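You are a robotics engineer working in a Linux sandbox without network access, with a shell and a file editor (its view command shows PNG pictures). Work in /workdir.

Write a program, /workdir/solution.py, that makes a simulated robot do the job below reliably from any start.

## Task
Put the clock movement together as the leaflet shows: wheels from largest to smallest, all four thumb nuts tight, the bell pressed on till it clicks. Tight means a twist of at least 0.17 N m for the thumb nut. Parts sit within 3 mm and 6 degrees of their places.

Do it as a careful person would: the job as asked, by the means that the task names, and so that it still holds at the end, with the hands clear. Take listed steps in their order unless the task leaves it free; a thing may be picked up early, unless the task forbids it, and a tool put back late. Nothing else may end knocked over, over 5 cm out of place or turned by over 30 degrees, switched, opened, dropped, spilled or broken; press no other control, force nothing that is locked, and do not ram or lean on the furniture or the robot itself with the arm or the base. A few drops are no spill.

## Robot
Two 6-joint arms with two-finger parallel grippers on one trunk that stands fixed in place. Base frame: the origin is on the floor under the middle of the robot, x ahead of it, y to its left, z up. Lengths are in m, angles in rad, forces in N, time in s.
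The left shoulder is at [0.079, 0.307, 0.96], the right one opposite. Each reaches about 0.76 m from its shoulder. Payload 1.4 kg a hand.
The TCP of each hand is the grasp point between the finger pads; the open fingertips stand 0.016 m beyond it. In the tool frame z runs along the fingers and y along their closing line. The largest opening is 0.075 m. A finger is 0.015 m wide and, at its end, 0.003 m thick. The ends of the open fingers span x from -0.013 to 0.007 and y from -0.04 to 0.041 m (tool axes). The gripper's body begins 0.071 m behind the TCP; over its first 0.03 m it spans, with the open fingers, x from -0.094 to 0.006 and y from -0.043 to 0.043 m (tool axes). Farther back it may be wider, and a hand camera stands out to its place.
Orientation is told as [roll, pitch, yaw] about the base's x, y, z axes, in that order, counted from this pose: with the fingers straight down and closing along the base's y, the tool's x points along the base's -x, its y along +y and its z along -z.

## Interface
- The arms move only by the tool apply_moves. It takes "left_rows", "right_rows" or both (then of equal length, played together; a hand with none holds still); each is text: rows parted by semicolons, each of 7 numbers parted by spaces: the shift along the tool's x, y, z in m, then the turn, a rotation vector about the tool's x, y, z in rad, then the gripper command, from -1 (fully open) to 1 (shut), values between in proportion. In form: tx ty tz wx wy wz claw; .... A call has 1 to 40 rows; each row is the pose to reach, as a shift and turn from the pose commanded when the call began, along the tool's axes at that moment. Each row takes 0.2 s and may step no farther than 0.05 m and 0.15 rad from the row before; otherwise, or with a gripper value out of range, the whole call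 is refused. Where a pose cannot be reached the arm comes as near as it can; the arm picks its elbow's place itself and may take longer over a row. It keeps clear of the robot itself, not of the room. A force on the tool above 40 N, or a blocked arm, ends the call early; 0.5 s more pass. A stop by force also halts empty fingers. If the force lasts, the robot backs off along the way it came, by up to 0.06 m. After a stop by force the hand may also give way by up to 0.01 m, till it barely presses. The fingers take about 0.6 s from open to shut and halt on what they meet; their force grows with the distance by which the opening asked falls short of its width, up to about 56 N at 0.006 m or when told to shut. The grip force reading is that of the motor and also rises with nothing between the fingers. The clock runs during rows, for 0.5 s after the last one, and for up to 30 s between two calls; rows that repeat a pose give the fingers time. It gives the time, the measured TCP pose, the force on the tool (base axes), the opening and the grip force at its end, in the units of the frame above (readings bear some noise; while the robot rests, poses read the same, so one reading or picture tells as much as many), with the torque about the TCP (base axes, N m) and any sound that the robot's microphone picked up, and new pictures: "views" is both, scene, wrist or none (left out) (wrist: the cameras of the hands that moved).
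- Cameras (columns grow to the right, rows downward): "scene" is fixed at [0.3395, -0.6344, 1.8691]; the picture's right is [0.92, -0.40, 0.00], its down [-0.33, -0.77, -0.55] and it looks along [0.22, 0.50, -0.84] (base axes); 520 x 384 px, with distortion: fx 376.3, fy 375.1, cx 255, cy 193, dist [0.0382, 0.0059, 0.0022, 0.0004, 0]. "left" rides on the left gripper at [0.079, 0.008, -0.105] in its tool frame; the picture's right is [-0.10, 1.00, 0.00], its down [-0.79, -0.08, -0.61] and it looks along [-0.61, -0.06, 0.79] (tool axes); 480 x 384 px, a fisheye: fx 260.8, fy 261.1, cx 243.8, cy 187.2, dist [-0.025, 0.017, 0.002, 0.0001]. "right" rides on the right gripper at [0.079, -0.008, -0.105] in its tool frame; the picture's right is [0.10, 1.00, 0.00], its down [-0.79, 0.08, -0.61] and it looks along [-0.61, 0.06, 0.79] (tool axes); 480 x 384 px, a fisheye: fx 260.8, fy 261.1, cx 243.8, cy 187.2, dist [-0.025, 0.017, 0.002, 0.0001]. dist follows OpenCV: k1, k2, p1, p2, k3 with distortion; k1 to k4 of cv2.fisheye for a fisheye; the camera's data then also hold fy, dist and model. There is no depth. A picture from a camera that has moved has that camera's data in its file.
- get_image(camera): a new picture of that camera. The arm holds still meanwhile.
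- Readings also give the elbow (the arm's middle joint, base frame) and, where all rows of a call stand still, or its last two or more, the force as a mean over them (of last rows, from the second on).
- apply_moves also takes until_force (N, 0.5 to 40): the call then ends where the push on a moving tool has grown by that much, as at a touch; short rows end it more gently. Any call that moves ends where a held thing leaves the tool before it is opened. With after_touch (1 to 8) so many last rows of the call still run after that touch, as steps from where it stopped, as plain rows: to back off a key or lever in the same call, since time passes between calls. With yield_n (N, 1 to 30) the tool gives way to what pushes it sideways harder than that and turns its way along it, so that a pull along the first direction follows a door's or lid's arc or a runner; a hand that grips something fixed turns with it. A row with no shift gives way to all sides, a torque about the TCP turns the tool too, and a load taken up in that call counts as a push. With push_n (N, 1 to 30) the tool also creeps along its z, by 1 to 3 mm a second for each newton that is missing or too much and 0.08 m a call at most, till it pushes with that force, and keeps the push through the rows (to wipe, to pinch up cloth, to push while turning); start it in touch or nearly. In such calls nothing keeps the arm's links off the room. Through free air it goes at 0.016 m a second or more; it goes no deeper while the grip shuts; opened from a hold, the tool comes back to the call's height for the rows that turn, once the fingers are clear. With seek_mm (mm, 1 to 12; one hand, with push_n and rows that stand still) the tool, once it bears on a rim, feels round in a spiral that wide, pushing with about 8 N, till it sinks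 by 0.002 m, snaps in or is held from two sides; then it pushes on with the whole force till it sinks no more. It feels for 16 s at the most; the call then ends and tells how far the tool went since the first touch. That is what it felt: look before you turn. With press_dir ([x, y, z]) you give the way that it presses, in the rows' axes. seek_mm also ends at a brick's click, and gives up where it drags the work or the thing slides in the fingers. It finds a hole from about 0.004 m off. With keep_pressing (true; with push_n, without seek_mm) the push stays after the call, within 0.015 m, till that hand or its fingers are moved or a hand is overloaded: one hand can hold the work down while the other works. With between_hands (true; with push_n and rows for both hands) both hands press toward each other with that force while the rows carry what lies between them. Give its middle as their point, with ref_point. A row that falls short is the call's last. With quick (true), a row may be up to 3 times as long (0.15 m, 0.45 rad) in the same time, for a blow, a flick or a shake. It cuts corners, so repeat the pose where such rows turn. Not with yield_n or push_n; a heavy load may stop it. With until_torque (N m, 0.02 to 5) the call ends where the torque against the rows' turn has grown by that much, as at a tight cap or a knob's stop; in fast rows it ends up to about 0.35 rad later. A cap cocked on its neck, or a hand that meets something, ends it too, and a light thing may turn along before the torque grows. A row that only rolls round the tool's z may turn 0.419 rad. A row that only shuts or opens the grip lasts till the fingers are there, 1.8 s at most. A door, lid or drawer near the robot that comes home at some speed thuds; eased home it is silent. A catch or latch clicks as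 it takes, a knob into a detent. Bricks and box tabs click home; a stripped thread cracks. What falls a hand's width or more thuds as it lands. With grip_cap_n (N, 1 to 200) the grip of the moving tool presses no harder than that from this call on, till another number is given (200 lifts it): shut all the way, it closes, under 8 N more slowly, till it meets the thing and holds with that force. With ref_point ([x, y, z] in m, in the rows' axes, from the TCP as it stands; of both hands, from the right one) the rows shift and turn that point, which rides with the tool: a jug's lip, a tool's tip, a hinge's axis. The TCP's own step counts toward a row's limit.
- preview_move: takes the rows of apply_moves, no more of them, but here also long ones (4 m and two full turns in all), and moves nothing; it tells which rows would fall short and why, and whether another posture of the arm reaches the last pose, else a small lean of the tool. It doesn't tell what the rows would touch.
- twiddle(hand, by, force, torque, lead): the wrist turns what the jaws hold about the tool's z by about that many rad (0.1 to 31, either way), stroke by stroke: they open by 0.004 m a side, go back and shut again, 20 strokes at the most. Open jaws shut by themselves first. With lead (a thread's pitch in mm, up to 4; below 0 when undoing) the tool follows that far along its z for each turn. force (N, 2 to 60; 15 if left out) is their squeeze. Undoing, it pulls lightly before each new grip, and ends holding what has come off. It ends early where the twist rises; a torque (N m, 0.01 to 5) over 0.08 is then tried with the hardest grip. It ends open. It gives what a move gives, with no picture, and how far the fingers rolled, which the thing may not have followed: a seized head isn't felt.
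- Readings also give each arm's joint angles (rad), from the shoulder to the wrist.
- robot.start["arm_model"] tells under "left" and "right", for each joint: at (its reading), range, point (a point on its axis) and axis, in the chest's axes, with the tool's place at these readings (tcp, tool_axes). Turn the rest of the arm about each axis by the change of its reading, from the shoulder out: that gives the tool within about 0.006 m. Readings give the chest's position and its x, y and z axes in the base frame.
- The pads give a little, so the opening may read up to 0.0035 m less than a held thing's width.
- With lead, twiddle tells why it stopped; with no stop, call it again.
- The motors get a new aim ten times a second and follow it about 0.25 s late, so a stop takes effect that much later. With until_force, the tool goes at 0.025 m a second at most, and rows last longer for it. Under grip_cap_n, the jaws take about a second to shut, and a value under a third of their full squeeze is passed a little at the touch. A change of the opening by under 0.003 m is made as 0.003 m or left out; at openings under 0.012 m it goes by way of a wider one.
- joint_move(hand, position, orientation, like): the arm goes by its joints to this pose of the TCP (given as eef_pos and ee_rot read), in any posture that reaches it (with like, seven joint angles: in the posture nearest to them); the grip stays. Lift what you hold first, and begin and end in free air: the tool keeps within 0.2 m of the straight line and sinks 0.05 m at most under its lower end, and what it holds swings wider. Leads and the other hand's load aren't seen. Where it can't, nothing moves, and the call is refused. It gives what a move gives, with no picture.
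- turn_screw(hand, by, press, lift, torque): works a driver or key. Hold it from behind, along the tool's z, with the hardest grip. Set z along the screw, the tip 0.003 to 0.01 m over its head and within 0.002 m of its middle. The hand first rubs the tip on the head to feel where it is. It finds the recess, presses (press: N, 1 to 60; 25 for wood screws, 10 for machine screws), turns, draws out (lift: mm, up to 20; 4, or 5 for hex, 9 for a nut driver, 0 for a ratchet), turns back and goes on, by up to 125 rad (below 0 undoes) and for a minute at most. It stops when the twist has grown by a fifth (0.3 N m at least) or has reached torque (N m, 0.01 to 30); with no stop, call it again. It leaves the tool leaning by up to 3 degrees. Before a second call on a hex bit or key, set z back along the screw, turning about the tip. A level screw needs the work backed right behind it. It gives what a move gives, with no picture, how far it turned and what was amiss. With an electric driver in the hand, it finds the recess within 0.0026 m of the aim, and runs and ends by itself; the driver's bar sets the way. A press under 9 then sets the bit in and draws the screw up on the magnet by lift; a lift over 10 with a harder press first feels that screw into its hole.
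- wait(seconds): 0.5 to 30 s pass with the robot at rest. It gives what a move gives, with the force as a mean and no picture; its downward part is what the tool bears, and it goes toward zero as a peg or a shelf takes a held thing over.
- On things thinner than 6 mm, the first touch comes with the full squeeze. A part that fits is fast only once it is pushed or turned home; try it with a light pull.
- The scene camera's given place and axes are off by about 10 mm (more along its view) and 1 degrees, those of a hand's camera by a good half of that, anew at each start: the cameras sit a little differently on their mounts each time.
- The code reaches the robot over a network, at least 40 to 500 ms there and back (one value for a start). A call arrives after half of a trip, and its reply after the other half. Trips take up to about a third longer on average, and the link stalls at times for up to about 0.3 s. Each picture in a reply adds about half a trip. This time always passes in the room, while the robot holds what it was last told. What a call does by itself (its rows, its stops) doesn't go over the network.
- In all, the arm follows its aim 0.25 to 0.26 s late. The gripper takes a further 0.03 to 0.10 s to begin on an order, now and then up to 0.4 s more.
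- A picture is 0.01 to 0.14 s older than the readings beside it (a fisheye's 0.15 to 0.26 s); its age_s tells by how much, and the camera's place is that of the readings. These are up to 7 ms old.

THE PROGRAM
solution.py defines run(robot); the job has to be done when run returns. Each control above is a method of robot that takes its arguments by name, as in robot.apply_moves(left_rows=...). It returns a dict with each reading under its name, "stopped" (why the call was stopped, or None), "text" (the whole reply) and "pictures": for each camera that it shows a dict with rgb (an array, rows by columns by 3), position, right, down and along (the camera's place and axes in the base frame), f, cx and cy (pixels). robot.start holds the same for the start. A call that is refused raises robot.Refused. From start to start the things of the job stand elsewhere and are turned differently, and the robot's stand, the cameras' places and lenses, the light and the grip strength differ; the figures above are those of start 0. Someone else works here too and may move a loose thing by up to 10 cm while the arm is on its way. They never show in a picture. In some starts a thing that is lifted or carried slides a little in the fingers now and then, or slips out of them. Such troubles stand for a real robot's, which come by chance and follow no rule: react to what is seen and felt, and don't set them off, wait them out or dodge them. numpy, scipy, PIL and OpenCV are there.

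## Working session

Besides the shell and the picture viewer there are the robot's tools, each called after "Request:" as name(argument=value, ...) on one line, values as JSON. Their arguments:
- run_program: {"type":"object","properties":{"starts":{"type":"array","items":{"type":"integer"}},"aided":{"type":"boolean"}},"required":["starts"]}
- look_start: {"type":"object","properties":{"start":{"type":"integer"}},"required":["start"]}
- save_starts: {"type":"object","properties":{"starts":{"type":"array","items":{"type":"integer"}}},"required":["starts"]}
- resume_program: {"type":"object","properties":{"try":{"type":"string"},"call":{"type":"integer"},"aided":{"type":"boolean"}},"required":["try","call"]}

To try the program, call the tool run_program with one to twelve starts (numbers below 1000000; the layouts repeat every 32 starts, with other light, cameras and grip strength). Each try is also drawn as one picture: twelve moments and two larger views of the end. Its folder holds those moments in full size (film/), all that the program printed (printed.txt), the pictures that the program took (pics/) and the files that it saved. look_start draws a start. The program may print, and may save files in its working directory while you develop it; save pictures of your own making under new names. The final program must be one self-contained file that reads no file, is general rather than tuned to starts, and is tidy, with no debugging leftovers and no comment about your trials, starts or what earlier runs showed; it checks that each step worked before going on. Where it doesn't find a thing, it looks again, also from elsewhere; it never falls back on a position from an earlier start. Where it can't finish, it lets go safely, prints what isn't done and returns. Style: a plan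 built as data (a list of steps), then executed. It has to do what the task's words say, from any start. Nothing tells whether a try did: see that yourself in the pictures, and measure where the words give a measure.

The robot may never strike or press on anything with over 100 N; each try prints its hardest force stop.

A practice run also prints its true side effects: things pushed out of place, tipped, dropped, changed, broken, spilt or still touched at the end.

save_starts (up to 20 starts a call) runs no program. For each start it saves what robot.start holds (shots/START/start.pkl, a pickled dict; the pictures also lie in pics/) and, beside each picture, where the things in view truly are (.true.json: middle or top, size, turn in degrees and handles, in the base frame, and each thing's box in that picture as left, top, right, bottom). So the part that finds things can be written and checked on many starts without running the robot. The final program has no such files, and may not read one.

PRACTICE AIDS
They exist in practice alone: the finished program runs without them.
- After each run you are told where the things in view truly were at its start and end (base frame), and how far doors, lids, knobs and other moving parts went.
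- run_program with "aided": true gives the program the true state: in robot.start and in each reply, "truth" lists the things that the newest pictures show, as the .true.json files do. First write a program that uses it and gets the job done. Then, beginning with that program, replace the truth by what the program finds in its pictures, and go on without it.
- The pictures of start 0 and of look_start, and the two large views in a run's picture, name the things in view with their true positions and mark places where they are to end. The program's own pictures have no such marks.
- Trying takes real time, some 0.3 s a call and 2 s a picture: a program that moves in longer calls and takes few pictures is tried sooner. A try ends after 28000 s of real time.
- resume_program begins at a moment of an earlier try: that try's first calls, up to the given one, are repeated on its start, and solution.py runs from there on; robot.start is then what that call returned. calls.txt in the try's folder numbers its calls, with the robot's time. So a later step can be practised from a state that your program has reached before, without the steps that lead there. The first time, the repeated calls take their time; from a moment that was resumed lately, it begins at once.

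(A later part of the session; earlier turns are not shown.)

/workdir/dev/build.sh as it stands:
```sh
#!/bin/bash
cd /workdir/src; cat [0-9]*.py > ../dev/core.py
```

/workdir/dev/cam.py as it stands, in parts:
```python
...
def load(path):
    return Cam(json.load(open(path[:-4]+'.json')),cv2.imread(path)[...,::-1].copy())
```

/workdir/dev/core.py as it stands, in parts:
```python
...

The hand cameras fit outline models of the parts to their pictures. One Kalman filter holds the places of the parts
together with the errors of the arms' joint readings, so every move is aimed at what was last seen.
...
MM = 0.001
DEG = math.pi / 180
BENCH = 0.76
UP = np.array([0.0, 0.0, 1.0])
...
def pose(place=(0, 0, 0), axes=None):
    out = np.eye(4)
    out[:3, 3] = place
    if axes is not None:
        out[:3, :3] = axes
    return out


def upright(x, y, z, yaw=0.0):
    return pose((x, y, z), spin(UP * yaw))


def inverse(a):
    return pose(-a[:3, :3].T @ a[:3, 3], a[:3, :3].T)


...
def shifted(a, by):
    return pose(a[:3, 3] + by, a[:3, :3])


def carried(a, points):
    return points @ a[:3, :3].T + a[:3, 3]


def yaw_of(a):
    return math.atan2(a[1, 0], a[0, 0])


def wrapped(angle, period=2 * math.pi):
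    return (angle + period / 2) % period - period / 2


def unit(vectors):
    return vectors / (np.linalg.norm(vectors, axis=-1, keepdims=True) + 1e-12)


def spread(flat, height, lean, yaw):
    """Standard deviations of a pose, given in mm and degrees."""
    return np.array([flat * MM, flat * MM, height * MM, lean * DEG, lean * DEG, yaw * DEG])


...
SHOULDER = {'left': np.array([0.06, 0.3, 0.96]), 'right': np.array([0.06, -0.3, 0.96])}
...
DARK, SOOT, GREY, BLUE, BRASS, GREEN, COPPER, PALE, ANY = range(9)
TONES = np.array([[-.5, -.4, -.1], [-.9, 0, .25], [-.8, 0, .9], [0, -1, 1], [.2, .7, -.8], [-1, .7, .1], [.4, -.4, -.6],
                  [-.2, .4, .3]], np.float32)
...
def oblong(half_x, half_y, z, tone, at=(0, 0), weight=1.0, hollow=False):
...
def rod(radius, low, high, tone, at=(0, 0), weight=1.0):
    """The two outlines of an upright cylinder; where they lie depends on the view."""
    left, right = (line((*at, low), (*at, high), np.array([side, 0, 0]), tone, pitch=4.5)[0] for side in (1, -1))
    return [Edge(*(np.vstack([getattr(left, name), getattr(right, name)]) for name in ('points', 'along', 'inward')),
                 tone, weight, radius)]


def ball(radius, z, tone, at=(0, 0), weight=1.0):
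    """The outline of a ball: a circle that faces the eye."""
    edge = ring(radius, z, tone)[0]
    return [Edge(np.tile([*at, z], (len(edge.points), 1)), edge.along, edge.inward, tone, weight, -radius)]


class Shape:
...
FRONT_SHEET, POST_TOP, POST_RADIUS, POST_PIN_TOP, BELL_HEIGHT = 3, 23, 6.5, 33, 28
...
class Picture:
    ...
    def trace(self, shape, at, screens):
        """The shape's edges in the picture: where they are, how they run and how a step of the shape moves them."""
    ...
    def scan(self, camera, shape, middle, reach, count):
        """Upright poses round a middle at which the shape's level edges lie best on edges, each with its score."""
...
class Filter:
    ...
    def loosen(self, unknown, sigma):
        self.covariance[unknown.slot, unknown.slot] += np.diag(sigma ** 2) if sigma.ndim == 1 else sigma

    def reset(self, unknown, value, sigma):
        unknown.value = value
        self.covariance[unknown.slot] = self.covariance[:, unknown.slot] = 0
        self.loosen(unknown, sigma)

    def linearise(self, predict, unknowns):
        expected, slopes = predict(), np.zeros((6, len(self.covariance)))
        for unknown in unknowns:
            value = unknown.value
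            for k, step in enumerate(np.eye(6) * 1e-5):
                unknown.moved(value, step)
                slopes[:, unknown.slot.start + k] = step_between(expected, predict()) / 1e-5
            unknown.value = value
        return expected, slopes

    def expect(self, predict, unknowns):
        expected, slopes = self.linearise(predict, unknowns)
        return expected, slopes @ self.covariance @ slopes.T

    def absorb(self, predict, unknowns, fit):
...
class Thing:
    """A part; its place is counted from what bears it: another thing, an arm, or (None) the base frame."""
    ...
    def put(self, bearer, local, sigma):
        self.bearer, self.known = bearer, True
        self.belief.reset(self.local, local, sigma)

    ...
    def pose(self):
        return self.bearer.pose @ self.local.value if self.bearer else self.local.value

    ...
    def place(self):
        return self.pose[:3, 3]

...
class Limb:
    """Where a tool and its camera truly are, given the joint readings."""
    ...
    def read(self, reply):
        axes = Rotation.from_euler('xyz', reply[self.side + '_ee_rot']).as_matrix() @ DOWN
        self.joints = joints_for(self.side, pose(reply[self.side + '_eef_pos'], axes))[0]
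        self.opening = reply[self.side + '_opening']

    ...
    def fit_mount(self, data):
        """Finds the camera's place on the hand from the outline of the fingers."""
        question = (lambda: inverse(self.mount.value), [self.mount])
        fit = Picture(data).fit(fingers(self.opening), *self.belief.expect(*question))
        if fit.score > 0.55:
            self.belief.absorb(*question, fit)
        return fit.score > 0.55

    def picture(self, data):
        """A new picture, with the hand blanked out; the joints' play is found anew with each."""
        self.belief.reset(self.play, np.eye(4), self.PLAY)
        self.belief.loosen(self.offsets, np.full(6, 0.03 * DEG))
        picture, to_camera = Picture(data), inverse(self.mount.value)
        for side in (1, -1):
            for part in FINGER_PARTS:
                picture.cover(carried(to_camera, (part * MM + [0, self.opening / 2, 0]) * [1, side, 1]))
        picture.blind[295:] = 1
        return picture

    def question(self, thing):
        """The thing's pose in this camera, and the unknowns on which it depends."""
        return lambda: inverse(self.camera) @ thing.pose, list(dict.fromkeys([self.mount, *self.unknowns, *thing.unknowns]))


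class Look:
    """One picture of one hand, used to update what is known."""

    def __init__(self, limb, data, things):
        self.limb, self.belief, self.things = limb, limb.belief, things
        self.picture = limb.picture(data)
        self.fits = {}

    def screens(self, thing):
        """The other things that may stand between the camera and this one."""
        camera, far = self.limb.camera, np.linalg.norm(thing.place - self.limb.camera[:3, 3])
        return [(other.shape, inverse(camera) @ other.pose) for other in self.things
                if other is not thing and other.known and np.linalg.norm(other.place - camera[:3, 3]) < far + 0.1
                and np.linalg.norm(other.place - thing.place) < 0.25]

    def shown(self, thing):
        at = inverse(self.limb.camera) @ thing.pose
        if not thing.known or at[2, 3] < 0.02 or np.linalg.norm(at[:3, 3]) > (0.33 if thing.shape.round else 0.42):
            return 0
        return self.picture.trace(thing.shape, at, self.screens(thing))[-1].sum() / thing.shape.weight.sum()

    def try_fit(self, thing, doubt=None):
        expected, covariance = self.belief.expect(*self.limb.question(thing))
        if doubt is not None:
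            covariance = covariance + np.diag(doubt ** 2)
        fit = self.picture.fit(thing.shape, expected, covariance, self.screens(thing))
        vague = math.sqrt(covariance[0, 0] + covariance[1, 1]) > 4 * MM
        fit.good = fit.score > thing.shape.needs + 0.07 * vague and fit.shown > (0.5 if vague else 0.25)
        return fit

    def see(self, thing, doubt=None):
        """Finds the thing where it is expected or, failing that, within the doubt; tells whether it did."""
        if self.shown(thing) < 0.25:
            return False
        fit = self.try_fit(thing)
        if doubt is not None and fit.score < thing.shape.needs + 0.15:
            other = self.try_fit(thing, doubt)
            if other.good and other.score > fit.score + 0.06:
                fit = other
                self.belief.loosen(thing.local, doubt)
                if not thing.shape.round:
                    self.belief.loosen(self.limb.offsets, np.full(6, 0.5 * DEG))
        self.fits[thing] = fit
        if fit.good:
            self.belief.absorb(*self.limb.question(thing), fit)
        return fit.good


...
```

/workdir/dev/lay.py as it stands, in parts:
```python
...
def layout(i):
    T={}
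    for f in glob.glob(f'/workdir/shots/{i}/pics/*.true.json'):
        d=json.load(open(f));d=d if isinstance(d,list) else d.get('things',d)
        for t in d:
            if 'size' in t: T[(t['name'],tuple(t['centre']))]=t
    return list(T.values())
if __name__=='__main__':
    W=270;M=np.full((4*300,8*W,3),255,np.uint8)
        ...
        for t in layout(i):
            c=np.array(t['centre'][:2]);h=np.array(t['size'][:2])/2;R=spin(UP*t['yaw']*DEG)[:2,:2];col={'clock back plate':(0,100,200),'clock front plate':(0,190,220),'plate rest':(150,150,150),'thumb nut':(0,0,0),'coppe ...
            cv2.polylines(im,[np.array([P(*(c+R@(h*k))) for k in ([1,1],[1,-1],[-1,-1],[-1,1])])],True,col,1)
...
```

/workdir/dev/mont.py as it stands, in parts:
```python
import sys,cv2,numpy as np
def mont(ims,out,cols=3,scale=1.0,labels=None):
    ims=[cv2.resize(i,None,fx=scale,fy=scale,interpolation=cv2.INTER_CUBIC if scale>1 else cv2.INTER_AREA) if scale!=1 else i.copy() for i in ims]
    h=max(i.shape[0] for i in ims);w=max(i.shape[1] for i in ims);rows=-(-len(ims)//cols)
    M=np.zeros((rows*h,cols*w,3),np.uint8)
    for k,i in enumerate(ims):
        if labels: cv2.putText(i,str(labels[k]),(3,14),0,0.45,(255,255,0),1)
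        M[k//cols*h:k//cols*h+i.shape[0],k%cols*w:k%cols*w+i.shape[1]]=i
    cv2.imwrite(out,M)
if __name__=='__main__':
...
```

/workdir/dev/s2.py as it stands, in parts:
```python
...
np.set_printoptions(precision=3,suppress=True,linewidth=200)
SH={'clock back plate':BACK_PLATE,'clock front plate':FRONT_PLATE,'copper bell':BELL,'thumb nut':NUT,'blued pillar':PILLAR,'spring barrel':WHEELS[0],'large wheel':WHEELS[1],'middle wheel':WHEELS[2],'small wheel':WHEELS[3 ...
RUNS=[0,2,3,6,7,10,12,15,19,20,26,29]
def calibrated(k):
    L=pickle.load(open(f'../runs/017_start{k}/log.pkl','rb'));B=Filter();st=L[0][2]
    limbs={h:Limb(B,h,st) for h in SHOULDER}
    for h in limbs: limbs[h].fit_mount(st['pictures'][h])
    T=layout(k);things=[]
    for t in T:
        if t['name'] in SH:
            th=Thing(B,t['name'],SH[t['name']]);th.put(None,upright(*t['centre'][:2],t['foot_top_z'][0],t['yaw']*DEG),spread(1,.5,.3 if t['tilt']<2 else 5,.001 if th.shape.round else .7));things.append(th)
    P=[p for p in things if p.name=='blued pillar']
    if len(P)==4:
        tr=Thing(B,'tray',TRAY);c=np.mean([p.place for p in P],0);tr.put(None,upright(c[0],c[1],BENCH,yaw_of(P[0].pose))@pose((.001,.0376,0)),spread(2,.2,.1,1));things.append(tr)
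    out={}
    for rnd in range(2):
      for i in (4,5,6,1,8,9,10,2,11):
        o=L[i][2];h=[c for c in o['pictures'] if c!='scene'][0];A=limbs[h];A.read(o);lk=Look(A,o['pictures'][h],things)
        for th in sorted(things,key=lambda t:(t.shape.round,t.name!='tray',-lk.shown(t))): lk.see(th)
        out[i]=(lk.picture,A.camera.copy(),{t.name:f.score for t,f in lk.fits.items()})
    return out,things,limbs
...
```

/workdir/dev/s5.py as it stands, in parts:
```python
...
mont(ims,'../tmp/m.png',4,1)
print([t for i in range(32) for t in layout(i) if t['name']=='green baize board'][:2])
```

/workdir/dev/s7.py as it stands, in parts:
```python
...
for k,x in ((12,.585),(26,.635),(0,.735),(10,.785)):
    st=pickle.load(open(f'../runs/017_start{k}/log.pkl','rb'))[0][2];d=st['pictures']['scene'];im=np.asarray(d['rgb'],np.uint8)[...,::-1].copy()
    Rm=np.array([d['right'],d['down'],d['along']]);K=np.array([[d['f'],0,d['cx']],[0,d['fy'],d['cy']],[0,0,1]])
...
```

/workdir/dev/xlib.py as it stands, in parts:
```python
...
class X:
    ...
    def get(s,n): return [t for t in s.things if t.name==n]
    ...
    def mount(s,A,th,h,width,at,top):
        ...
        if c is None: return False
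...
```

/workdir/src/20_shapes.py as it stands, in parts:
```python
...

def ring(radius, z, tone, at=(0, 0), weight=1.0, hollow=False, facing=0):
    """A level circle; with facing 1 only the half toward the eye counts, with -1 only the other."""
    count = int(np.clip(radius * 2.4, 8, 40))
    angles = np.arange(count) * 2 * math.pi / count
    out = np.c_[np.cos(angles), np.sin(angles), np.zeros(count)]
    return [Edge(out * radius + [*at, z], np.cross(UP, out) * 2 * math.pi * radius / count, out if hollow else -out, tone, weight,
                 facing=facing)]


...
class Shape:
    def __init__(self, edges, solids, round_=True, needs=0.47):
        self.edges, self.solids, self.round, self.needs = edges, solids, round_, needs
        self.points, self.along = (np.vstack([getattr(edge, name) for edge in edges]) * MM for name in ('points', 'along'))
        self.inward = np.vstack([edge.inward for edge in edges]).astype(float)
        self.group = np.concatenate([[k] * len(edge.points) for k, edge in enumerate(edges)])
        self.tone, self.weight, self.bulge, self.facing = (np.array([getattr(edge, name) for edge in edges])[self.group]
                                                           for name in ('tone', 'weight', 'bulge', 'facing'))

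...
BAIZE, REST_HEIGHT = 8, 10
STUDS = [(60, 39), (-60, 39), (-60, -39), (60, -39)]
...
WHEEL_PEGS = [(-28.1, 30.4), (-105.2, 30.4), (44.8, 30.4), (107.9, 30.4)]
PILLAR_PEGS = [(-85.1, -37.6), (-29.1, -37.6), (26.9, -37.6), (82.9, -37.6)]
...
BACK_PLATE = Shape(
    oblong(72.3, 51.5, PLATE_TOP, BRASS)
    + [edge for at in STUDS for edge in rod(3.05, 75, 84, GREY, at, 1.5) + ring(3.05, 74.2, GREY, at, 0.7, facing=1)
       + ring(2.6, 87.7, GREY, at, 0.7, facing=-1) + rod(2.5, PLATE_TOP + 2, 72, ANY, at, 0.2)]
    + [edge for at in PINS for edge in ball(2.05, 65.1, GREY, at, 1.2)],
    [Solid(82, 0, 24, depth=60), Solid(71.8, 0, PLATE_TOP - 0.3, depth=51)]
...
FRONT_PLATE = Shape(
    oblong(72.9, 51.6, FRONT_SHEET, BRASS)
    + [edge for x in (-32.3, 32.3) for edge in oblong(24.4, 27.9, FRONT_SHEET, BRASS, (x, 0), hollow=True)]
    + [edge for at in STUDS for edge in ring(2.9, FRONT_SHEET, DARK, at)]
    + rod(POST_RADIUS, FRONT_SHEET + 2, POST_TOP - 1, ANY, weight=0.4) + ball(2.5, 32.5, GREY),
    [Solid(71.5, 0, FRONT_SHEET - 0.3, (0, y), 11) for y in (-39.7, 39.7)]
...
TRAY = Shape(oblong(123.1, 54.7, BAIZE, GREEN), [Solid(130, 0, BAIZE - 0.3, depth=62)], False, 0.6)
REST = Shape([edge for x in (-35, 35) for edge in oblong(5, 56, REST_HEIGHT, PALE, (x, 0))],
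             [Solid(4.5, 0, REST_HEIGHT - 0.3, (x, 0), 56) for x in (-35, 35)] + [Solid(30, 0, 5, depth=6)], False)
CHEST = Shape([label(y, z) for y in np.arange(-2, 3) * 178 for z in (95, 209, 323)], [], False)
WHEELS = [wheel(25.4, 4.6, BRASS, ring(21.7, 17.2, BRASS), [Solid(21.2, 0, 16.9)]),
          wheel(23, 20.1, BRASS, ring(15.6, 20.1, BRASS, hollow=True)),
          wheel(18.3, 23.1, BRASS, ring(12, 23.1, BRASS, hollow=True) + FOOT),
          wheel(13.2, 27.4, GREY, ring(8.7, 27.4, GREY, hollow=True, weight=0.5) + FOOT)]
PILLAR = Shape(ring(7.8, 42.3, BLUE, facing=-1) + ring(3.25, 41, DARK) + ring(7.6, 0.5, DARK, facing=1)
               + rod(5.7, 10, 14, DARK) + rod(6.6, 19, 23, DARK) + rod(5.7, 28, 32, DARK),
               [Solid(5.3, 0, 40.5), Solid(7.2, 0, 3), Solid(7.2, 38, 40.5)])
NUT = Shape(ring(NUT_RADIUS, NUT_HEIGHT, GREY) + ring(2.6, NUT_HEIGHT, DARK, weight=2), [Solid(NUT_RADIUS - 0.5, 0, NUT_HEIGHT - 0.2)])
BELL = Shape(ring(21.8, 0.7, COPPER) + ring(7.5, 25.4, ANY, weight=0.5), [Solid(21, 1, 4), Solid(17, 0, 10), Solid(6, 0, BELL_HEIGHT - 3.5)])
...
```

View /workdir/tmp/m.png

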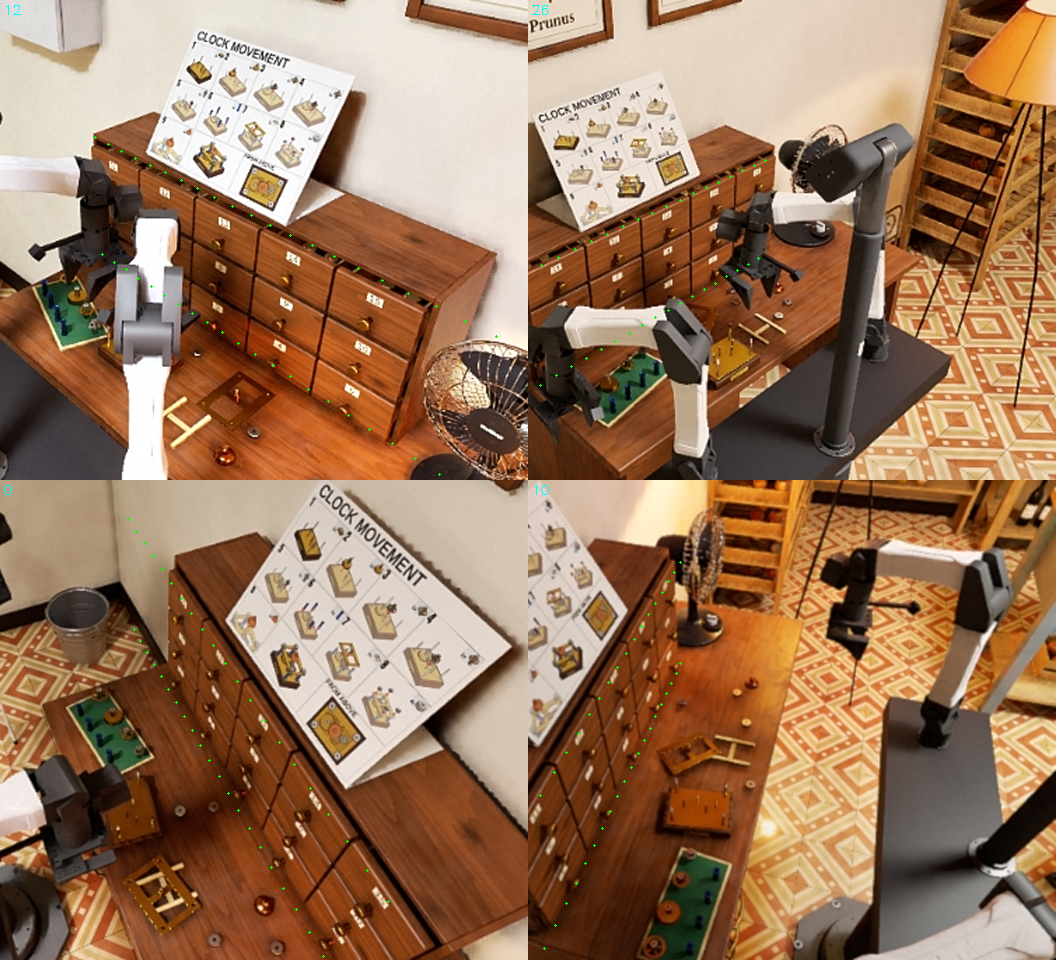

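```bash
cd /workdir/src; python - <<'E'
s=open('40_belief.py').read()
s=s.replace('''    def linearise(self, predict, unknowns):''','''    def state(self):
        return [unknown.value for unknown in self.unknowns], self.covariance.copy()

    def restore(self, state):
        self.covariance = state[1].copy()
        for unknown, value in zip(self.unknowns, state[0]):
            unknown.value = value

    def linearise(self, predict, unknowns):''')
s=s.replace('''    def picture(self, data):
        """A new picture, with the hand blanked out; the joints' play is found anew with each."""
        self.belief.reset(self.play, np.eye(4), self.PLAY)
        self.belief.loosen(self.offsets, np.full(6, 0.03 * DEG))
        picture, to_camera = Picture(data), inverse(self.mount.value)
''','''    def picture(self, data):
        """A new picture, with the hand blanked out."""
        picture, to_camera = Picture(data), inverse(self.mount.value)
''')
open('40_belief.py','w').write(s)
open('45_sight.py','w').write('''class Look:
    """One picture of one hand, used to update what is known."""

    def __init__(self, limb, things):
        self.limb, self.belief, self.things, self.joints = limb, limb.belief, things, limb.joints
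        self.picture = limb.picture(limb.reply['pictures'][limb.side])
        self.fits, self.later = {}, None
        self.belief.loosen(limb.offsets, np.full(6, 0.03 * DEG))
        self.belief.reset(limb.play, np.eye(4), limb.PLAY)

    def __enter__(self):
        """Takes the limb back to where it was for this picture; the joints' play is found anew with each."""
        self.later, self.limb.joints = self.limb.joints, self.joints
        self.belief.reset(self.limb.play, np.eye(4), self.limb.PLAY)
        return self

    def __exit__(self, *_):
        self.limb.joints = self.later
        self.belief.reset(self.limb.play, np.eye(4), self.limb.PLAY)

    def screens(self, thing):
        """The other things that may stand between the camera and this one."""
        camera, far = self.limb.camera, self.distance(thing)
        return [(other.shape, inverse(camera) @ other.pose) for other in self.things
                if other is not thing and other.known and self.distance(other) < far + 0.1
                and np.linalg.norm(other.place - thing.place) < 0.25]

    def distance(self, thing):
        return np.linalg.norm(thing.place - self.limb.camera[:3, 3])

    def shown(self, thing):
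        """The share of the thing's edges that the picture should show."""
        if not thing.known or self.distance(thing) > thing.shape.range:
            return 0
        at = inverse(self.limb.camera) @ thing.pose
        return self.picture.trace(thing.shape, at, self.screens(thing))[-1].sum() / thing.shape.weight.sum() * (at[2, 3] > 0.02)

    def try_fit(self, thing, doubt=None):
        expected, covariance = self.belief.expect(*self.limb.question(thing))
        if doubt is not None:
            covariance = covariance + (np.diag(doubt ** 2) if doubt.ndim == 1 else doubt)
        fit = self.picture.fit(thing.shape, expected, covariance, self.screens(thing))
        vague = math.sqrt(covariance[0, 0] + covariance[1, 1]) > 4 * MM
        fit.good = fit.score > thing.shape.needs + 0.07 * vague and fit.shown > thing.shape.share * (1 + vague)
        return fit

    def see(self, thing, doubt=None):
        """Finds the thing where it is expected or, failing that, within the doubt; tells whether it did."""
        self.fits.pop(thing, None)
        if self.shown(thing) < thing.shape.share:
            return False
        fit = self.try_fit(thing)
        if doubt is not None and fit.score < thing.shape.needs + 0.15:
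            other = self.try_fit(thing, doubt)
            if other.good and other.score > fit.score + 0.06:
                fit = other
                self.belief.loosen(thing.local, doubt)
                if not thing.shape.round:
                    self.belief.loosen(self.limb.offsets, np.full(6, 0.5 * DEG))
        self.fits[thing] = fit
        if fit.good:
            self.belief.absorb(*self.limb.question(thing), fit)
        return fit.good


''')
s=open('20_shapes.py').read()
s=s.replace("""    def __init__(self, edges, solids, round_=True, needs=0.47):
        self.edges, self.solids, self.round, self.needs = edges, solids, round_, needs
""","""    \"\"\"A fit counts if the share of the edges is in view, within the range, and if it reaches the score it needs.\"\"\"

    def __init__(self, edges, solids, round_=True, needs=0.47, share=0.25, range_=None):
        self.edges, self.solids, self.round, self.needs, self.share = edges, solids, round_, needs, share
        self.range = range_ or (0.36 if round_ else 0.45)
""")
s=s.replace("for z in (95, 209, 323)], [], False)","for z in (95, 209)], [Drawers()], False,\n              share=0.12, range_=1.0)")
s=s.replace('''def ring(radius''','''class Drawers:
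    """All that lies behind the plane x = 0, and upright ridges that cover the columns of knobs in front of it."""
    PITCH, KNOB_RADIUS, KNOB_LENGTH = 178, 16, 27

    def distance(self, points):
        x, y, _ = np.moveaxis(points / MM, -1, 0)
        return np.minimum(-x, np.maximum(abs(wrapped(y, self.PITCH)) - self.KNOB_RADIUS, -x - self.KNOB_LENGTH)) * MM

    @staticmethod
    def hides(_, points):
        return np.zeros(len(points), bool)


def ring(radius''',1).replace("np.arange(-2, 3) * 178","np.arange(-2, 3) * Drawers.PITCH")
open('20_shapes.py','w').write(s)
E
cat > 55_find.py <<'E'
# ---------------------------------------------------------------- finding the things

class Finder:
    """The things on the bench, and how they are found in pictures."""

    def __init__(self):
        self.belief, self.things = Filter(), []
        self.chest, self.tray, self.rest = self.add('chest', CHEST), self.add('board', TRAY), self.add('plate rest', REST)
        self.plate, self.front = self.add('back plate', BACK_PLATE), self.add('front plate', FRONT_PLATE)
        self.wheels = [self.add(*wheel) for wheel in zip(('spring barrel', 'large wheel', 'middle wheel', 'small wheel'), WHEELS)]
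        self.pillars, self.nuts = ([self.add(name, shape) for _ in STUDS] for name, shape in (('pillar', PILLAR), ('thumb nut', NUT)))
        self.bell = self.add('bell', BELL)

    def add(self, name, shape):
        self.things.append(Thing(self.belief, name, shape))
        return self.things[-1]

    def evidence(self, thing, looks, most=3):
        """Fits the thing in the pictures that show it best, and sums up by how much they speak for it."""
        ranks, total = [], 0
        for look in looks:
            with look:
                shown = look.shown(thing)
                ranks.append(shown / look.distance(thing) * (shown > 2 * thing.shape.share))
        for rank, look in sorted(zip(ranks, looks), key=lambda pair: -pair[0])[:most]:
            with look:
                if rank > 0 and (look.see(thing) or thing in look.fits):
                    total += look.fits[thing].score - thing.shape.needs
            if total < -0.15:
                break
        return total

    def settle_on(self, thing, guesses, sigma, looks, least=0.12):
        """Of the guessed poses keeps the one that the pictures bear out best, if any."""
        start, results = self.belief.state(), []
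        for guess in guesses:
            thing.put(None, guess, sigma)
            results.append((self.evidence(thing, looks), self.belief.state()))
            self.belief.restore(start)
        self.last = [round(r[0], 2) for r in results]
        best, state = max(results + [(least, start)], key=lambda result: result[0])
        self.belief.restore(state)
        thing.known = best > least
        return thing.known

    def could_stand(self, thing, at):
        """Whether the pose is before the chest and outside the other things."""
        if self.chest.known and not 0.01 < -carried(inverse(self.chest.pose), at[:3, 3])[0] < 0.4:
            return False
        body = np.array([at[:3, 3] + UP * z for z in (0.012, 0.02)])
        return all(other.shape.distance(carried(inverse(other.pose), body)).min() > 0.008 for other in self.things
                   if other.known and other is not thing and other not in (self.chest, self.tray, self.rest))

    def spots(self, thing, looks):
        """Poses on the bench at which something like the thing shows, the likeliest first."""
        found = []
        for look in looks:
            with look:
                camera = look.limb.camera
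                middle = (camera[:3, 3] + unit(camera[:3, 2] * [1, 1, 0]) * 0.12) * [1, 1, 0] + UP * BENCH
                found += look.picture.scan(camera, thing.shape, middle, 0.24, 14 if thing.shape.round else 2)
        spots = []
        for _, at in sorted(found, key=lambda pair: -pair[0]):
            if self.could_stand(thing, at) and all(np.linalg.norm(at[:3, 3] - other[:3, 3]) > 0.02 for other in spots):
                spots.append(at)
        return spots

    def find_chest(self, looks):
        guesses = [upright(x, y, BENCH) for x in np.arange(0.55, 0.87, 0.05) for y in (-0.15, -0.09, -0.03)]
        return self.settle_on(self.chest, guesses, spread(15, 1, 0.1, 1), looks)

    def find(self, thing, looks):
        """Looks for a thing that stands on the bench."""
        thing.known = False
        guesses = self.spots(thing, looks)[:8 if thing.shape.round else 4]
        sigma = spread(4, 0.5, 0.3, 0.01) if thing.shape.round else spread(10, 0.5, 0.2, 4)
        if thing is self.plate:
            guesses += [guess @ upright(0, 0, 0, math.pi) for guess in guesses]
        if thing is self.front:
            guesses, sigma = [shifted(guess, UP * REST_HEIGHT * MM / 2) for guess in guesses], spread(10, 5, 3, 4)
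        return self.settle_on(thing, guesses, sigma, looks)

    def find_on_tray(self, looks):
        """Finds which way round the board lies, with the wheels and the pillars on its pegs."""
        start, results = self.belief.state(), []
        for way in (1, -1):
            for thing, (x, y) in zip(self.wheels + self.pillars, WHEEL_PEGS + PILLAR_PEGS):
                thing.put(self.tray, pose(np.array([x * way, y * way, BAIZE]) * MM), spread(1.2, 0.5, 0.3, 0.01))
            results.append((sum(self.evidence(thing, looks, 1) for thing in self.wheels + self.pillars), self.belief.state()))
            self.belief.restore(start)
        self.last = [round(r[0], 2) for r in results]
        self.belief.restore(max(results, key=lambda result: result[0])[1])

    def compare(self, things, looks):
        for look in looks:
            with look:
                for thing in things:
                    look.see(thing)


E
cd ../dev; ./build.sh; cat > s8.py <<'E'
import pickle,sys,time
from core import *
from lay import layout
np.set_printoptions(precision=1,suppress=True,linewidth=200)
NM={'back plate':'clock back plate','front plate':'clock front plate','bell':'copper bell','pillar':'blued pillar','board':'green baize board'}
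def err(th,T):
    C=[t for t in T if t['name']==NM.get(th.name,th.name)]
    if not th.known: return 'MISSING'
    if not C: return '?%.2f,%.2f'%tuple(th.place[:2])
    t=min(C,key=lambda t:np.linalg.norm(th.place[:2]-t['centre'][:2]));d=np.linalg.norm(th.place[:2]-t['centre'][:2])/MM
    return ('%.0f'%d if d<15 else 'WRONG%.0f'%d)+('' if th.shape.round else '/%.0f°/z%.0f'%(wrapped(yaw_of(th.pose)/DEG-t['yaw'],360 if th.name=='back plate' else 180),(th.place[2]-t['foot_top_z'][0])/MM))
if __name__=='__main__':
  for k in map(int,sys.argv[1:]):
    t0=time.time();L=pickle.load(open(f'../runs/017_start{k}/log.pkl','rb'));W=Finder();st=L[0][2];T=layout(k)
    limbs={h:Limb(W.belief,h,st) for h in SHOULDER};s=''
    for h in limbs: s+=str(limbs[h].fit_mount(st['pictures'][h]))[0]
    looks=[]
    for i in (1,2,4,5,6,8,9,10,11):
        o=L[i][2];h=[c for c in o['pictures'] if c!='scene'][0];A=limbs[h];A.read(o);A.reply=o;looks.append(Look(A,W.things))
    def rep(th): return ' %s %s %s'%(th.name[:5],err(th,T),sorted(np.round(np.array(W.last)*100).astype(int).tolist())[::-1][:3])
    W.find_chest(looks[:2]);s+=' chest %.3f %s'%(W.chest.place[0],max(W.last))
    for th in (W.tray,W.front,W.plate): W.find(th,looks);s+=rep(th)
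    W.compare([W.tray,W.plate,W.front,W.chest],looks);W.find(W.rest,looks);s+=rep(W.rest)
    W.find_on_tray(looks);s+=' pegs %s'%np.array(W.last)
    for th in [W.bell]+W.nuts: W.find(th,looks);s+=rep(th).replace('thumb','')
    print(k,s,'chest %.3f %.3f %.1f'%(*W.chest.place[:2],yaw_of(W.chest.pose)/DEG),'t%.0f'%(time.time()-t0),flush=True)
E
export OMP_NUM_THREADS=1 OPENBLAS_NUM_THREADS=1; (python s8.py 0 2 3 6 7 10 > ../tmp/a.txt 2>&1 & python s8.py 12 15 19 20 26 29 > ../tmp/b.txt 2>&1; wait); cat ../tmp/a.txt ../tmp/b.txt
```

```text
0 TT chest 0.736 0.74 board ?0.51,0.14 [45, 45, 31] front 9/0°/z-1 [63, -9, -12] back  9/0°/z0 [75, 74, 39] plate WRONG490/-83°/z-0 [26, 18, 9] pegs [-0.5  2.1] bell MISSING [0, 0, 0]  MISSING [0, 0, 0]  MISSING [0, 0, 0]  MISSING [0, 0, 0]  MISSING [0, 0, 0] chest 0.728 -0.179 -0.1 t26
2 TT chest 0.695 0.84 board ?0.49,0.13 [46, 46, 46] front 6/-0°/z-1 [38, 37, -26] back  10/-1°/z-0 [28, 8, -13] plate MISSING [0, -3, -11] pegs [-1.4  1.7] bell 13 [71, 1, 0]  12 [74, 34, 13]  14 [34, 2, 0]  MISSING [1, 0, -2]  MISSING [1, 0, -2] chest 0.680 -0.187 -0.8 t25
3 TT chest 0.728 0.85 board 7/-2°/z-0 [50, 16, -23] front MISSING [-7, -12, -15] back  8/-1°/z0 [71, 67, 65] plate ?0.48,-0.11 [135, 135, 135] pegs [-1.4  2.1] bell 9 [59, 0, -18]  8 [112, 77, 33]  9 [77, 33, 1]  9 [32, 1, 0]  MISSING [1, 0, 0] chest 0.728 0.013 -0.7 t26
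6 TT chest 0.648 0.84 board ?0.46,0.28 [50, 29, -27] front 4/1°/z-0 [27, -18, -20] back  1/0°/z1 [67, 66, 66] plate 3/-0°/z-0 [133, 133, 124] pegs [-1.6  1.6] bell 4 [33, 0, 0]  3 [121, 73, 22]  3 [73, 22, 0]  6 [22, 0, -17]  MISSING [0, 0, -18] chest 0.635 -0.029 -0.0 t27
7 TT chest 0.707 0.88 board ?0.52,0.11 [45, 45, 41] front 12/-0°/z-0 [61, -16, -16] back  11/0°/z0 [73, 37, -15] plate 10/-1°/z-0 [120, 38, 19] pegs [-1.1  1.7] bell 9 [32, 0, 0]  9 [71, 47, 0]  10 [47, 0, 0]  MISSING [0, 0, 0]  MISSING [0, 0, 0] chest 0.699 -0.186 -0.5 t26
10 TT chest 0.790 0.8 board ?0.53,0.25 [56, 56, 56] front MISSING [9, 8, 0] back  MISSING [0, 0, 0] plate 6/0°/z0 [118, 116, 112] pegs [-1.2  1.9] bell MISSING [0, 0, 0]  2 [79, 78, 0]  3 [78, 0, -8]  MISSING [0, 0, -7]  MISSING [0, 0, -7] chest 0.785 -0.077 -0.2 t24
12 TT chest 0.579 0.83 board ?0.39,0.33 [43, 43, 43] front WRONG17/-1°/z-1 [17, -12, -17] back  WRONG18/-1°/z0 [62, 36, -15] plate 14/-0°/z0 [125, 123, 123] pegs [-1.4  1.3] bell 13 [95, 0, 0]  13 [112, 71, 61]  14 [71, 61, 33]  15 [61, 33, 0]  WRONG450 [33, 0, 0] chest 0.574 0.018 -0.3 t26
15 TT chest 0.697 0.83 board 1/1°/z-0 [45, 44, 44] front MISSING [6, -22, -22] back  3/0°/z0 [70, 56, 36] plate ?0.44,-0.10 [132, 131, 131] pegs [-2.1  2.3] bell 3 [66, 0, 0]  3 [121, 115, 109]  3 [115, 109, 0]  3 [109, 0, -18]  MISSING [0, -16, -18] chest 0.684 0.022 0.2 t26
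19 TT chest 0.655 0.73 board ?0.49,0.15 [47, 46, 46] front MISSING [-3, -13, -16] back  11/1°/z0 [63, 53, 30] plate 15/2°/z-0 [123, 123, 122] pegs [-1.   1.3] bell MISSING [0, 0, 0]  11 [115, 104, 76]  WRONG17 [104, 75, 72]  WRONG18 [75, 72, 3]  WRONG20 [72, 3, 2] chest 0.642 -0.159 1.9 t26
20 TT chest 0.734 0.41 board 2/0°/z-0 [54, 53, 53] front WRONG20/-1°/z-4 [38, 33, -15] back  MISSING [0, 0, -17] plate ?0.41,0.15 [12, 9, 2] pegs [-2.   2.1] bell MISSING [0, 0, 0]  WRONG27 [76, 34, 22]  WRONG26 [34, 22, 0]  WRONG520 [15, 0, 0]  MISSING [0, 0, -15] chest 0.722 -0.100 -1.5 t26
26 TT chest 0.658 0.87 board ?0.49,0.17 [46, 46, 45] front WRONG20/0°/z3 [16, -8, -20] back  WRONG18/1°/z0 [69, 60, 28] plate WRONG21/0°/z-0 [133, 133, 69] pegs [-1.6  2.1] bell WRONG23 [74, 0, 0]  WRONG23 [122, 113, 0]  WRONG23 [113, 0, 0]  MISSING [0, 0, -5]  MISSING [0, 0, -5] chest 0.656 -0.121 0.6 t26
29 TT chest 0.684 0.8 board ?0.43,0.17 [48, 46, -22] front 10/1°/z0 [56, -6, -18] back  WRONG17/1°/z-0 [42, 17, 15] plate 12/1°/z0 [103, 50, 0] pegs [-2.2  2.3] bell 13 [32, 0, 0]  10 [121, 118, 113]  9 [118, 113, 74]  10 [113, 74, -22]  12 [74, -19, -21] chest 0.676 -0.069 1.0 t27
```

```bash
cd /workdir/dev; cat > s9.py <<'E'
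import pickle,sys,cv2,numpy as np
from mont import mont
ims=[];lb=[]
for a in sys.argv[2:]:
    run,i=a.split(':');L=pickle.load(open(f'../runs/{run if "_" in run else "017_start"+run}/log.pkl','rb'))
    o=L[int(i)][2];d=[v for k,v in o['pictures'].items() if k!='scene'][0]
    ims.append(np.asarray(d['rgb'],np.uint8)[:260,:,::-1]);lb.append(a)
mont(ims,'../tmp/m.png',int(sys.argv[1]),1,lb)
E
python s9.py 3 3:8 10:8 15:8 19:9 20:8 20:9 0:9 7:9 26:9
```

```text
(no output)
```

View /workdir/tmp/m.png

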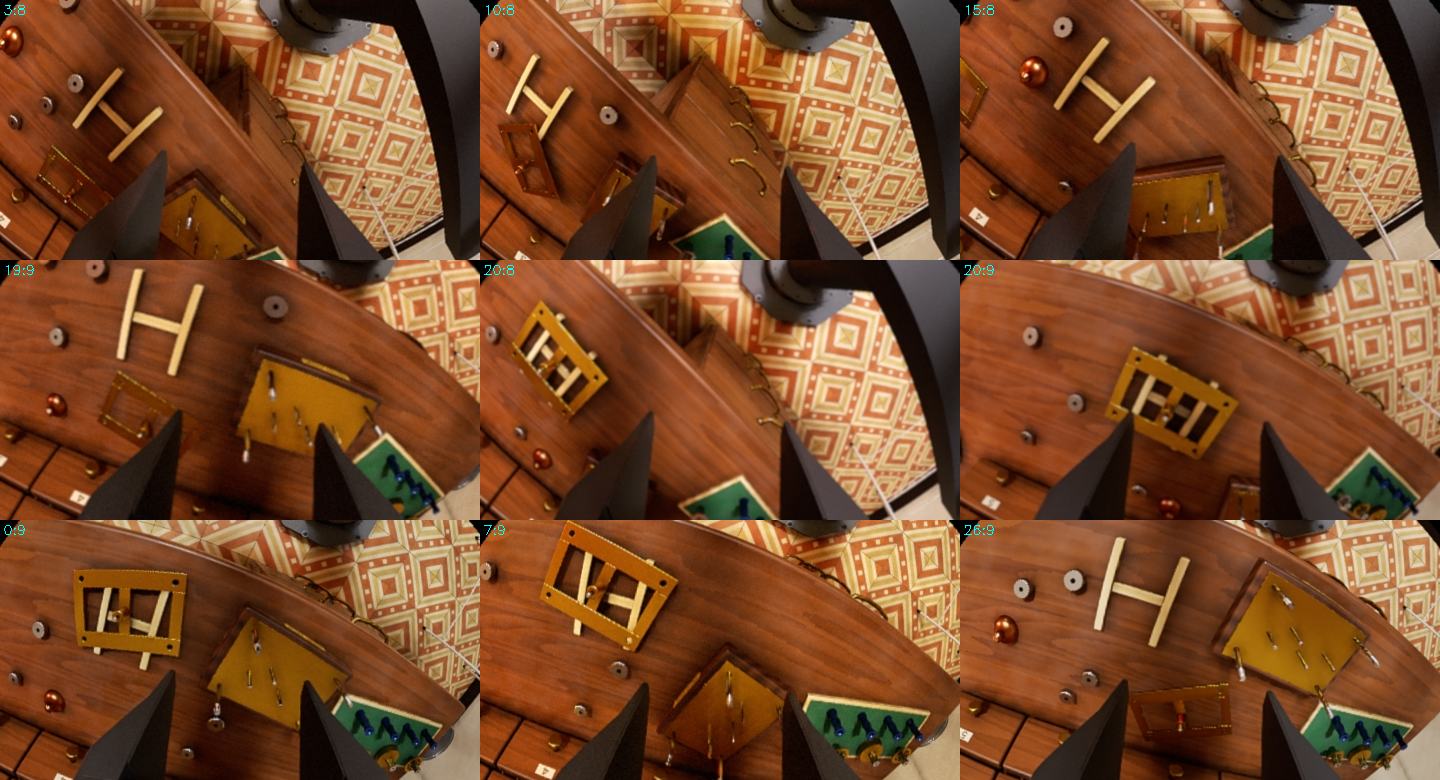

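```bash
cd /workdir/dev; cat > s10.py <<'E'
import pickle,sys,cv2,numpy as np
from core import *
from mont import mont
ims=[]
for k,i,c in ((3,8,(80,185)),(10,8,(55,160)),(19,9,(150,155)),(26,9,(220,190)),(20,9,(270,235)),(15,9,(150,150))):
    o=pickle.load(open(f'../runs/017_start{k}/log.pkl','rb'))[i][2];d=[v for kk,v in o['pictures'].items() if kk!='scene'][0];P=Picture(d)
    x0=max(0,c[0]-65);y0=c[1]-45;sl=np.s_[y0:y0+90,x0:x0+130];a=P.rgb[sl]
    ims.append([(255*(a/np.percentile(a,99.5)).clip(0,1)**.8)[...,::-1].astype(np.uint8)])
    for w in ((.2,.7,-.8),(.3,.6,-1.2),(.6,.6,-1.3)):
        v=P.colours[sl]@np.array(w,np.float32);ims[-1].append(cv2.cvtColor(((v-np.median(v))*250+128).clip(0,255).astype(np.uint8),cv2.COLOR_GRAY2BGR))
    v=np.log(cv2.GaussianBlur(P.rgb,(0,0),.6)+6)[sl]@np.array((.3,.6,-.9),np.float32);ims[-1].append(cv2.cvtColor(((v-np.median(v))*200+128).clip(0,255).astype(np.uint8),cv2.COLOR_GRAY2BGR))
mont([b for a in ims for b in a],'../tmp/m.png',5,2.2)
E
python s10.py
```

```text
(no output)
```

View /workdir/tmp/m.png

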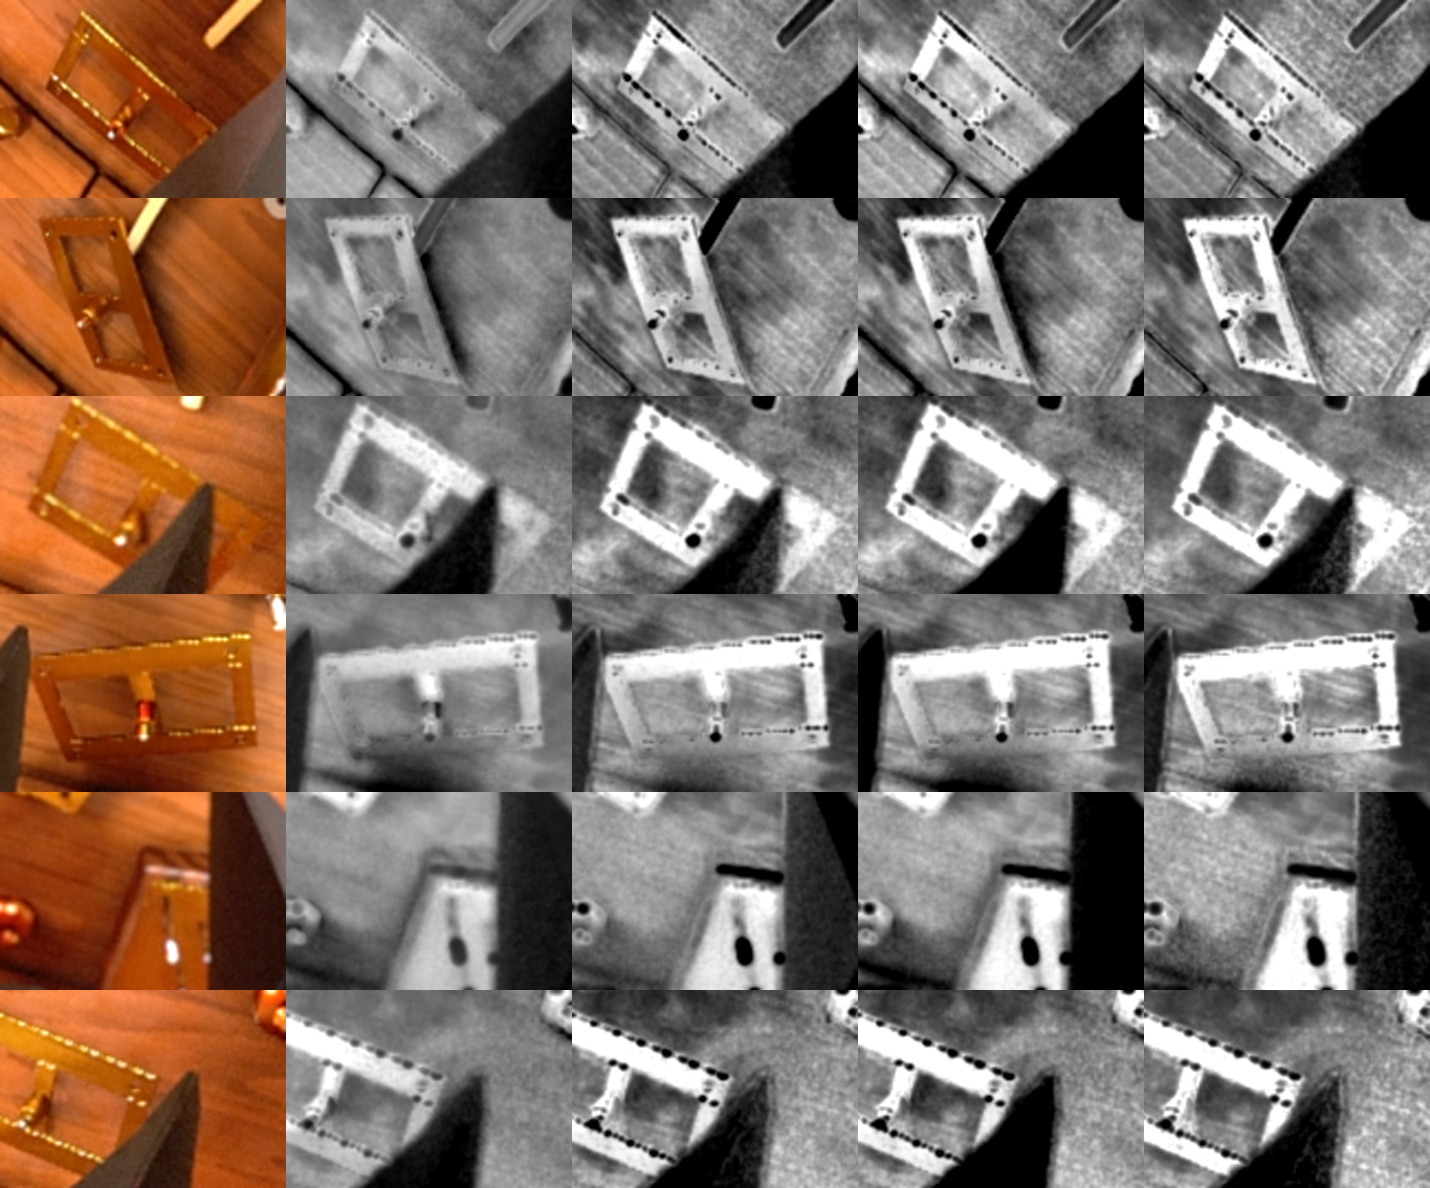

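```bash
cd /workdir/dev; cat > s11.py <<'E'
from s2 import *
import core
R=pickle.load(open('../tmp/cal17.pkl','rb'))
def front(side,holes=1):
    def ob(hx,hy,at=(0,0),hollow=False):
        if not side: return oblong(hx,hy,3,BRASS,at,hollow=hollow)
        a=oblong(hx,hy,3,BRASS,at,hollow=hollow);b=oblong(hx,hy,0,BRASS,at,hollow=hollow);a[0].facing=-1;b[0].facing=1
        return a+b
    d=(72.9,51.6,24.4,27.9) if side<2 else (72.2,51,25,28.5)
    return Shape(ob(*d[:2])+[e for x in (-32.3,32.3) for e in ob(*d[2:],(x,0),True)]+[e for at in STUDS for e in ring(2.9,3,DARK,at,holes)]+rod(POST_RADIUS,5,22,ANY,weight=.4)+ball(2.5,32.5,GREY),FRONT_PLATE.solids,False)
for nm,sh,name in (('front',front(0),'clock front plate'),('front side',front(1),'clock front plate'),('front side2',front(2),'clock front plate'),('back',BACK_PLATE,'clock back plate')):
  for tone in ((.2,.7,-.8),(.3,.6,-1.2),(.3,.9,-1.5),(.1,1.2,-1.6),(.5,1.1,-2.2)):
    TONES[BRASS]=tone;S=[];N=[];Z=[]
    for k in RUNS:
        t=[t for t in layout(k) if t['name']==name][0];P=upright(*t['centre'][:2],t['foot_top_z'][0],t['yaw']*DEG);s=[]
        for i in (2,6,8,9,10):
            pic,cam,_=R[k][i];at=inverse(cam)@P
            if at[2,3]<.05 or np.linalg.norm(at[:3,3])>.45 or pic.trace(sh,at,())[-1].sum()<.45*sh.weight.sum()*(.5 if 'side' in nm else 1): continue
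            f=pic.fit(sh,at,np.diag(spread(5,3,2 if t['tilt']<2 else 5,1.5)**2));s.append(f.score)
            if i==9: N.append(pic.fit(sh,inverse(cam)@shifted(P,[-.02,-.17,0]),np.diag(spread(5,3,2,1.5)**2)).score)
        S.append(np.mean(s) if s else 0)
    print(nm,tone,(np.array(S)*100).round().astype(int),'mean %.3f null %.2f'%(np.mean(S),np.mean(N)))
E
time python s11.py
```

```text
front (0.2, 0.7, -0.8) [68 63 39 63 65 56 60 56 46 61 54 64] mean 0.578 null 0.09
front (0.3, 0.6, -1.2) [64 59 46 68 61 56 66 60 54 59 62 64] mean 0.598 null 0.16
front (0.3, 0.9, -1.5) [64 60 47 69 61 60 66 61 54 60 62 64] mean 0.607 null 0.18
front (0.1, 1.2, -1.6) [64 60 46 68 61 60 66 62 54 61 61 64] mean 0.606 null 0.17
front (0.5, 1.1, -2.2) [64 61 51 69 59 60 68 63 56 59 64 64] mean 0.616 null 0.23
front side (0.2, 0.7, -0.8) [73 72 36 65 67 58 59 51 48 63 54 67] mean 0.593 null 0.10
front side (0.3, 0.6, -1.2) [71 70 48 70 66 59 65 52 59 60 64 64] mean 0.623 null 0.16
front side (0.3, 0.9, -1.5) [72 71 47 71 67 61 66 50 59 61 64 65] mean 0.628 null 0.17
front side (0.1, 1.2, -1.6) [73 72 47 71 68 61 66 56 59 62 62 66] mean 0.634 null 0.18
front side (0.5, 1.1, -2.2) [72 72 53 72 67 64 67 58 62 61 68 65] mean 0.650 null 0.23
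front side2 (0.2, 0.7, -0.8) [70 66 38 67 64 58 62 53 50 63 56 67] mean 0.595 null 0.10
front side2 (0.3, 0.6, -1.2) [65 65 47 72 63 56 68 58 60 60 65 66] mean 0.622 null 0.15
front side2 (0.3, 0.9, -1.5) [68 64 49 73 65 59 69 60 61 61 65 66] mean 0.631 null 0.17
front side2 (0.1, 1.2, -1.6) [68 64 48 72 63 59 69 61 60 60 64 65] mean 0.629 null 0.16
front side2 (0.5, 1.1, -2.2) [66 66 52 73 64 58 71 62 63 62 68 68] mean 0.644 null 0.22
back (0.2, 0.7, -0.8) [72 78 63 74 72  0 74 70 71  0 75 75] mean 0.605 null 0.21
back (0.3, 0.6, -1.2) [71 70 67 72 70  0 72 67 71  0 74 68] mean 0.586 null 0.23
back (0.3, 0.9, -1.5) [72 71 63 73 71  0 74 68 72  0 75 72] mean 0.591 null 0.25
back (0.1, 1.2, -1.6) [72 72 65 73 71  0 74 68 72  0 75 72] mean 0.596 null 0.24
back (0.5, 1.1, -2.2) [71 71 67 73 71  0 73 67 72  0 75 68] mean 0.590 null 0.28
real	0m50.281s
user	0m49.078s
sys	0m1.342s
```

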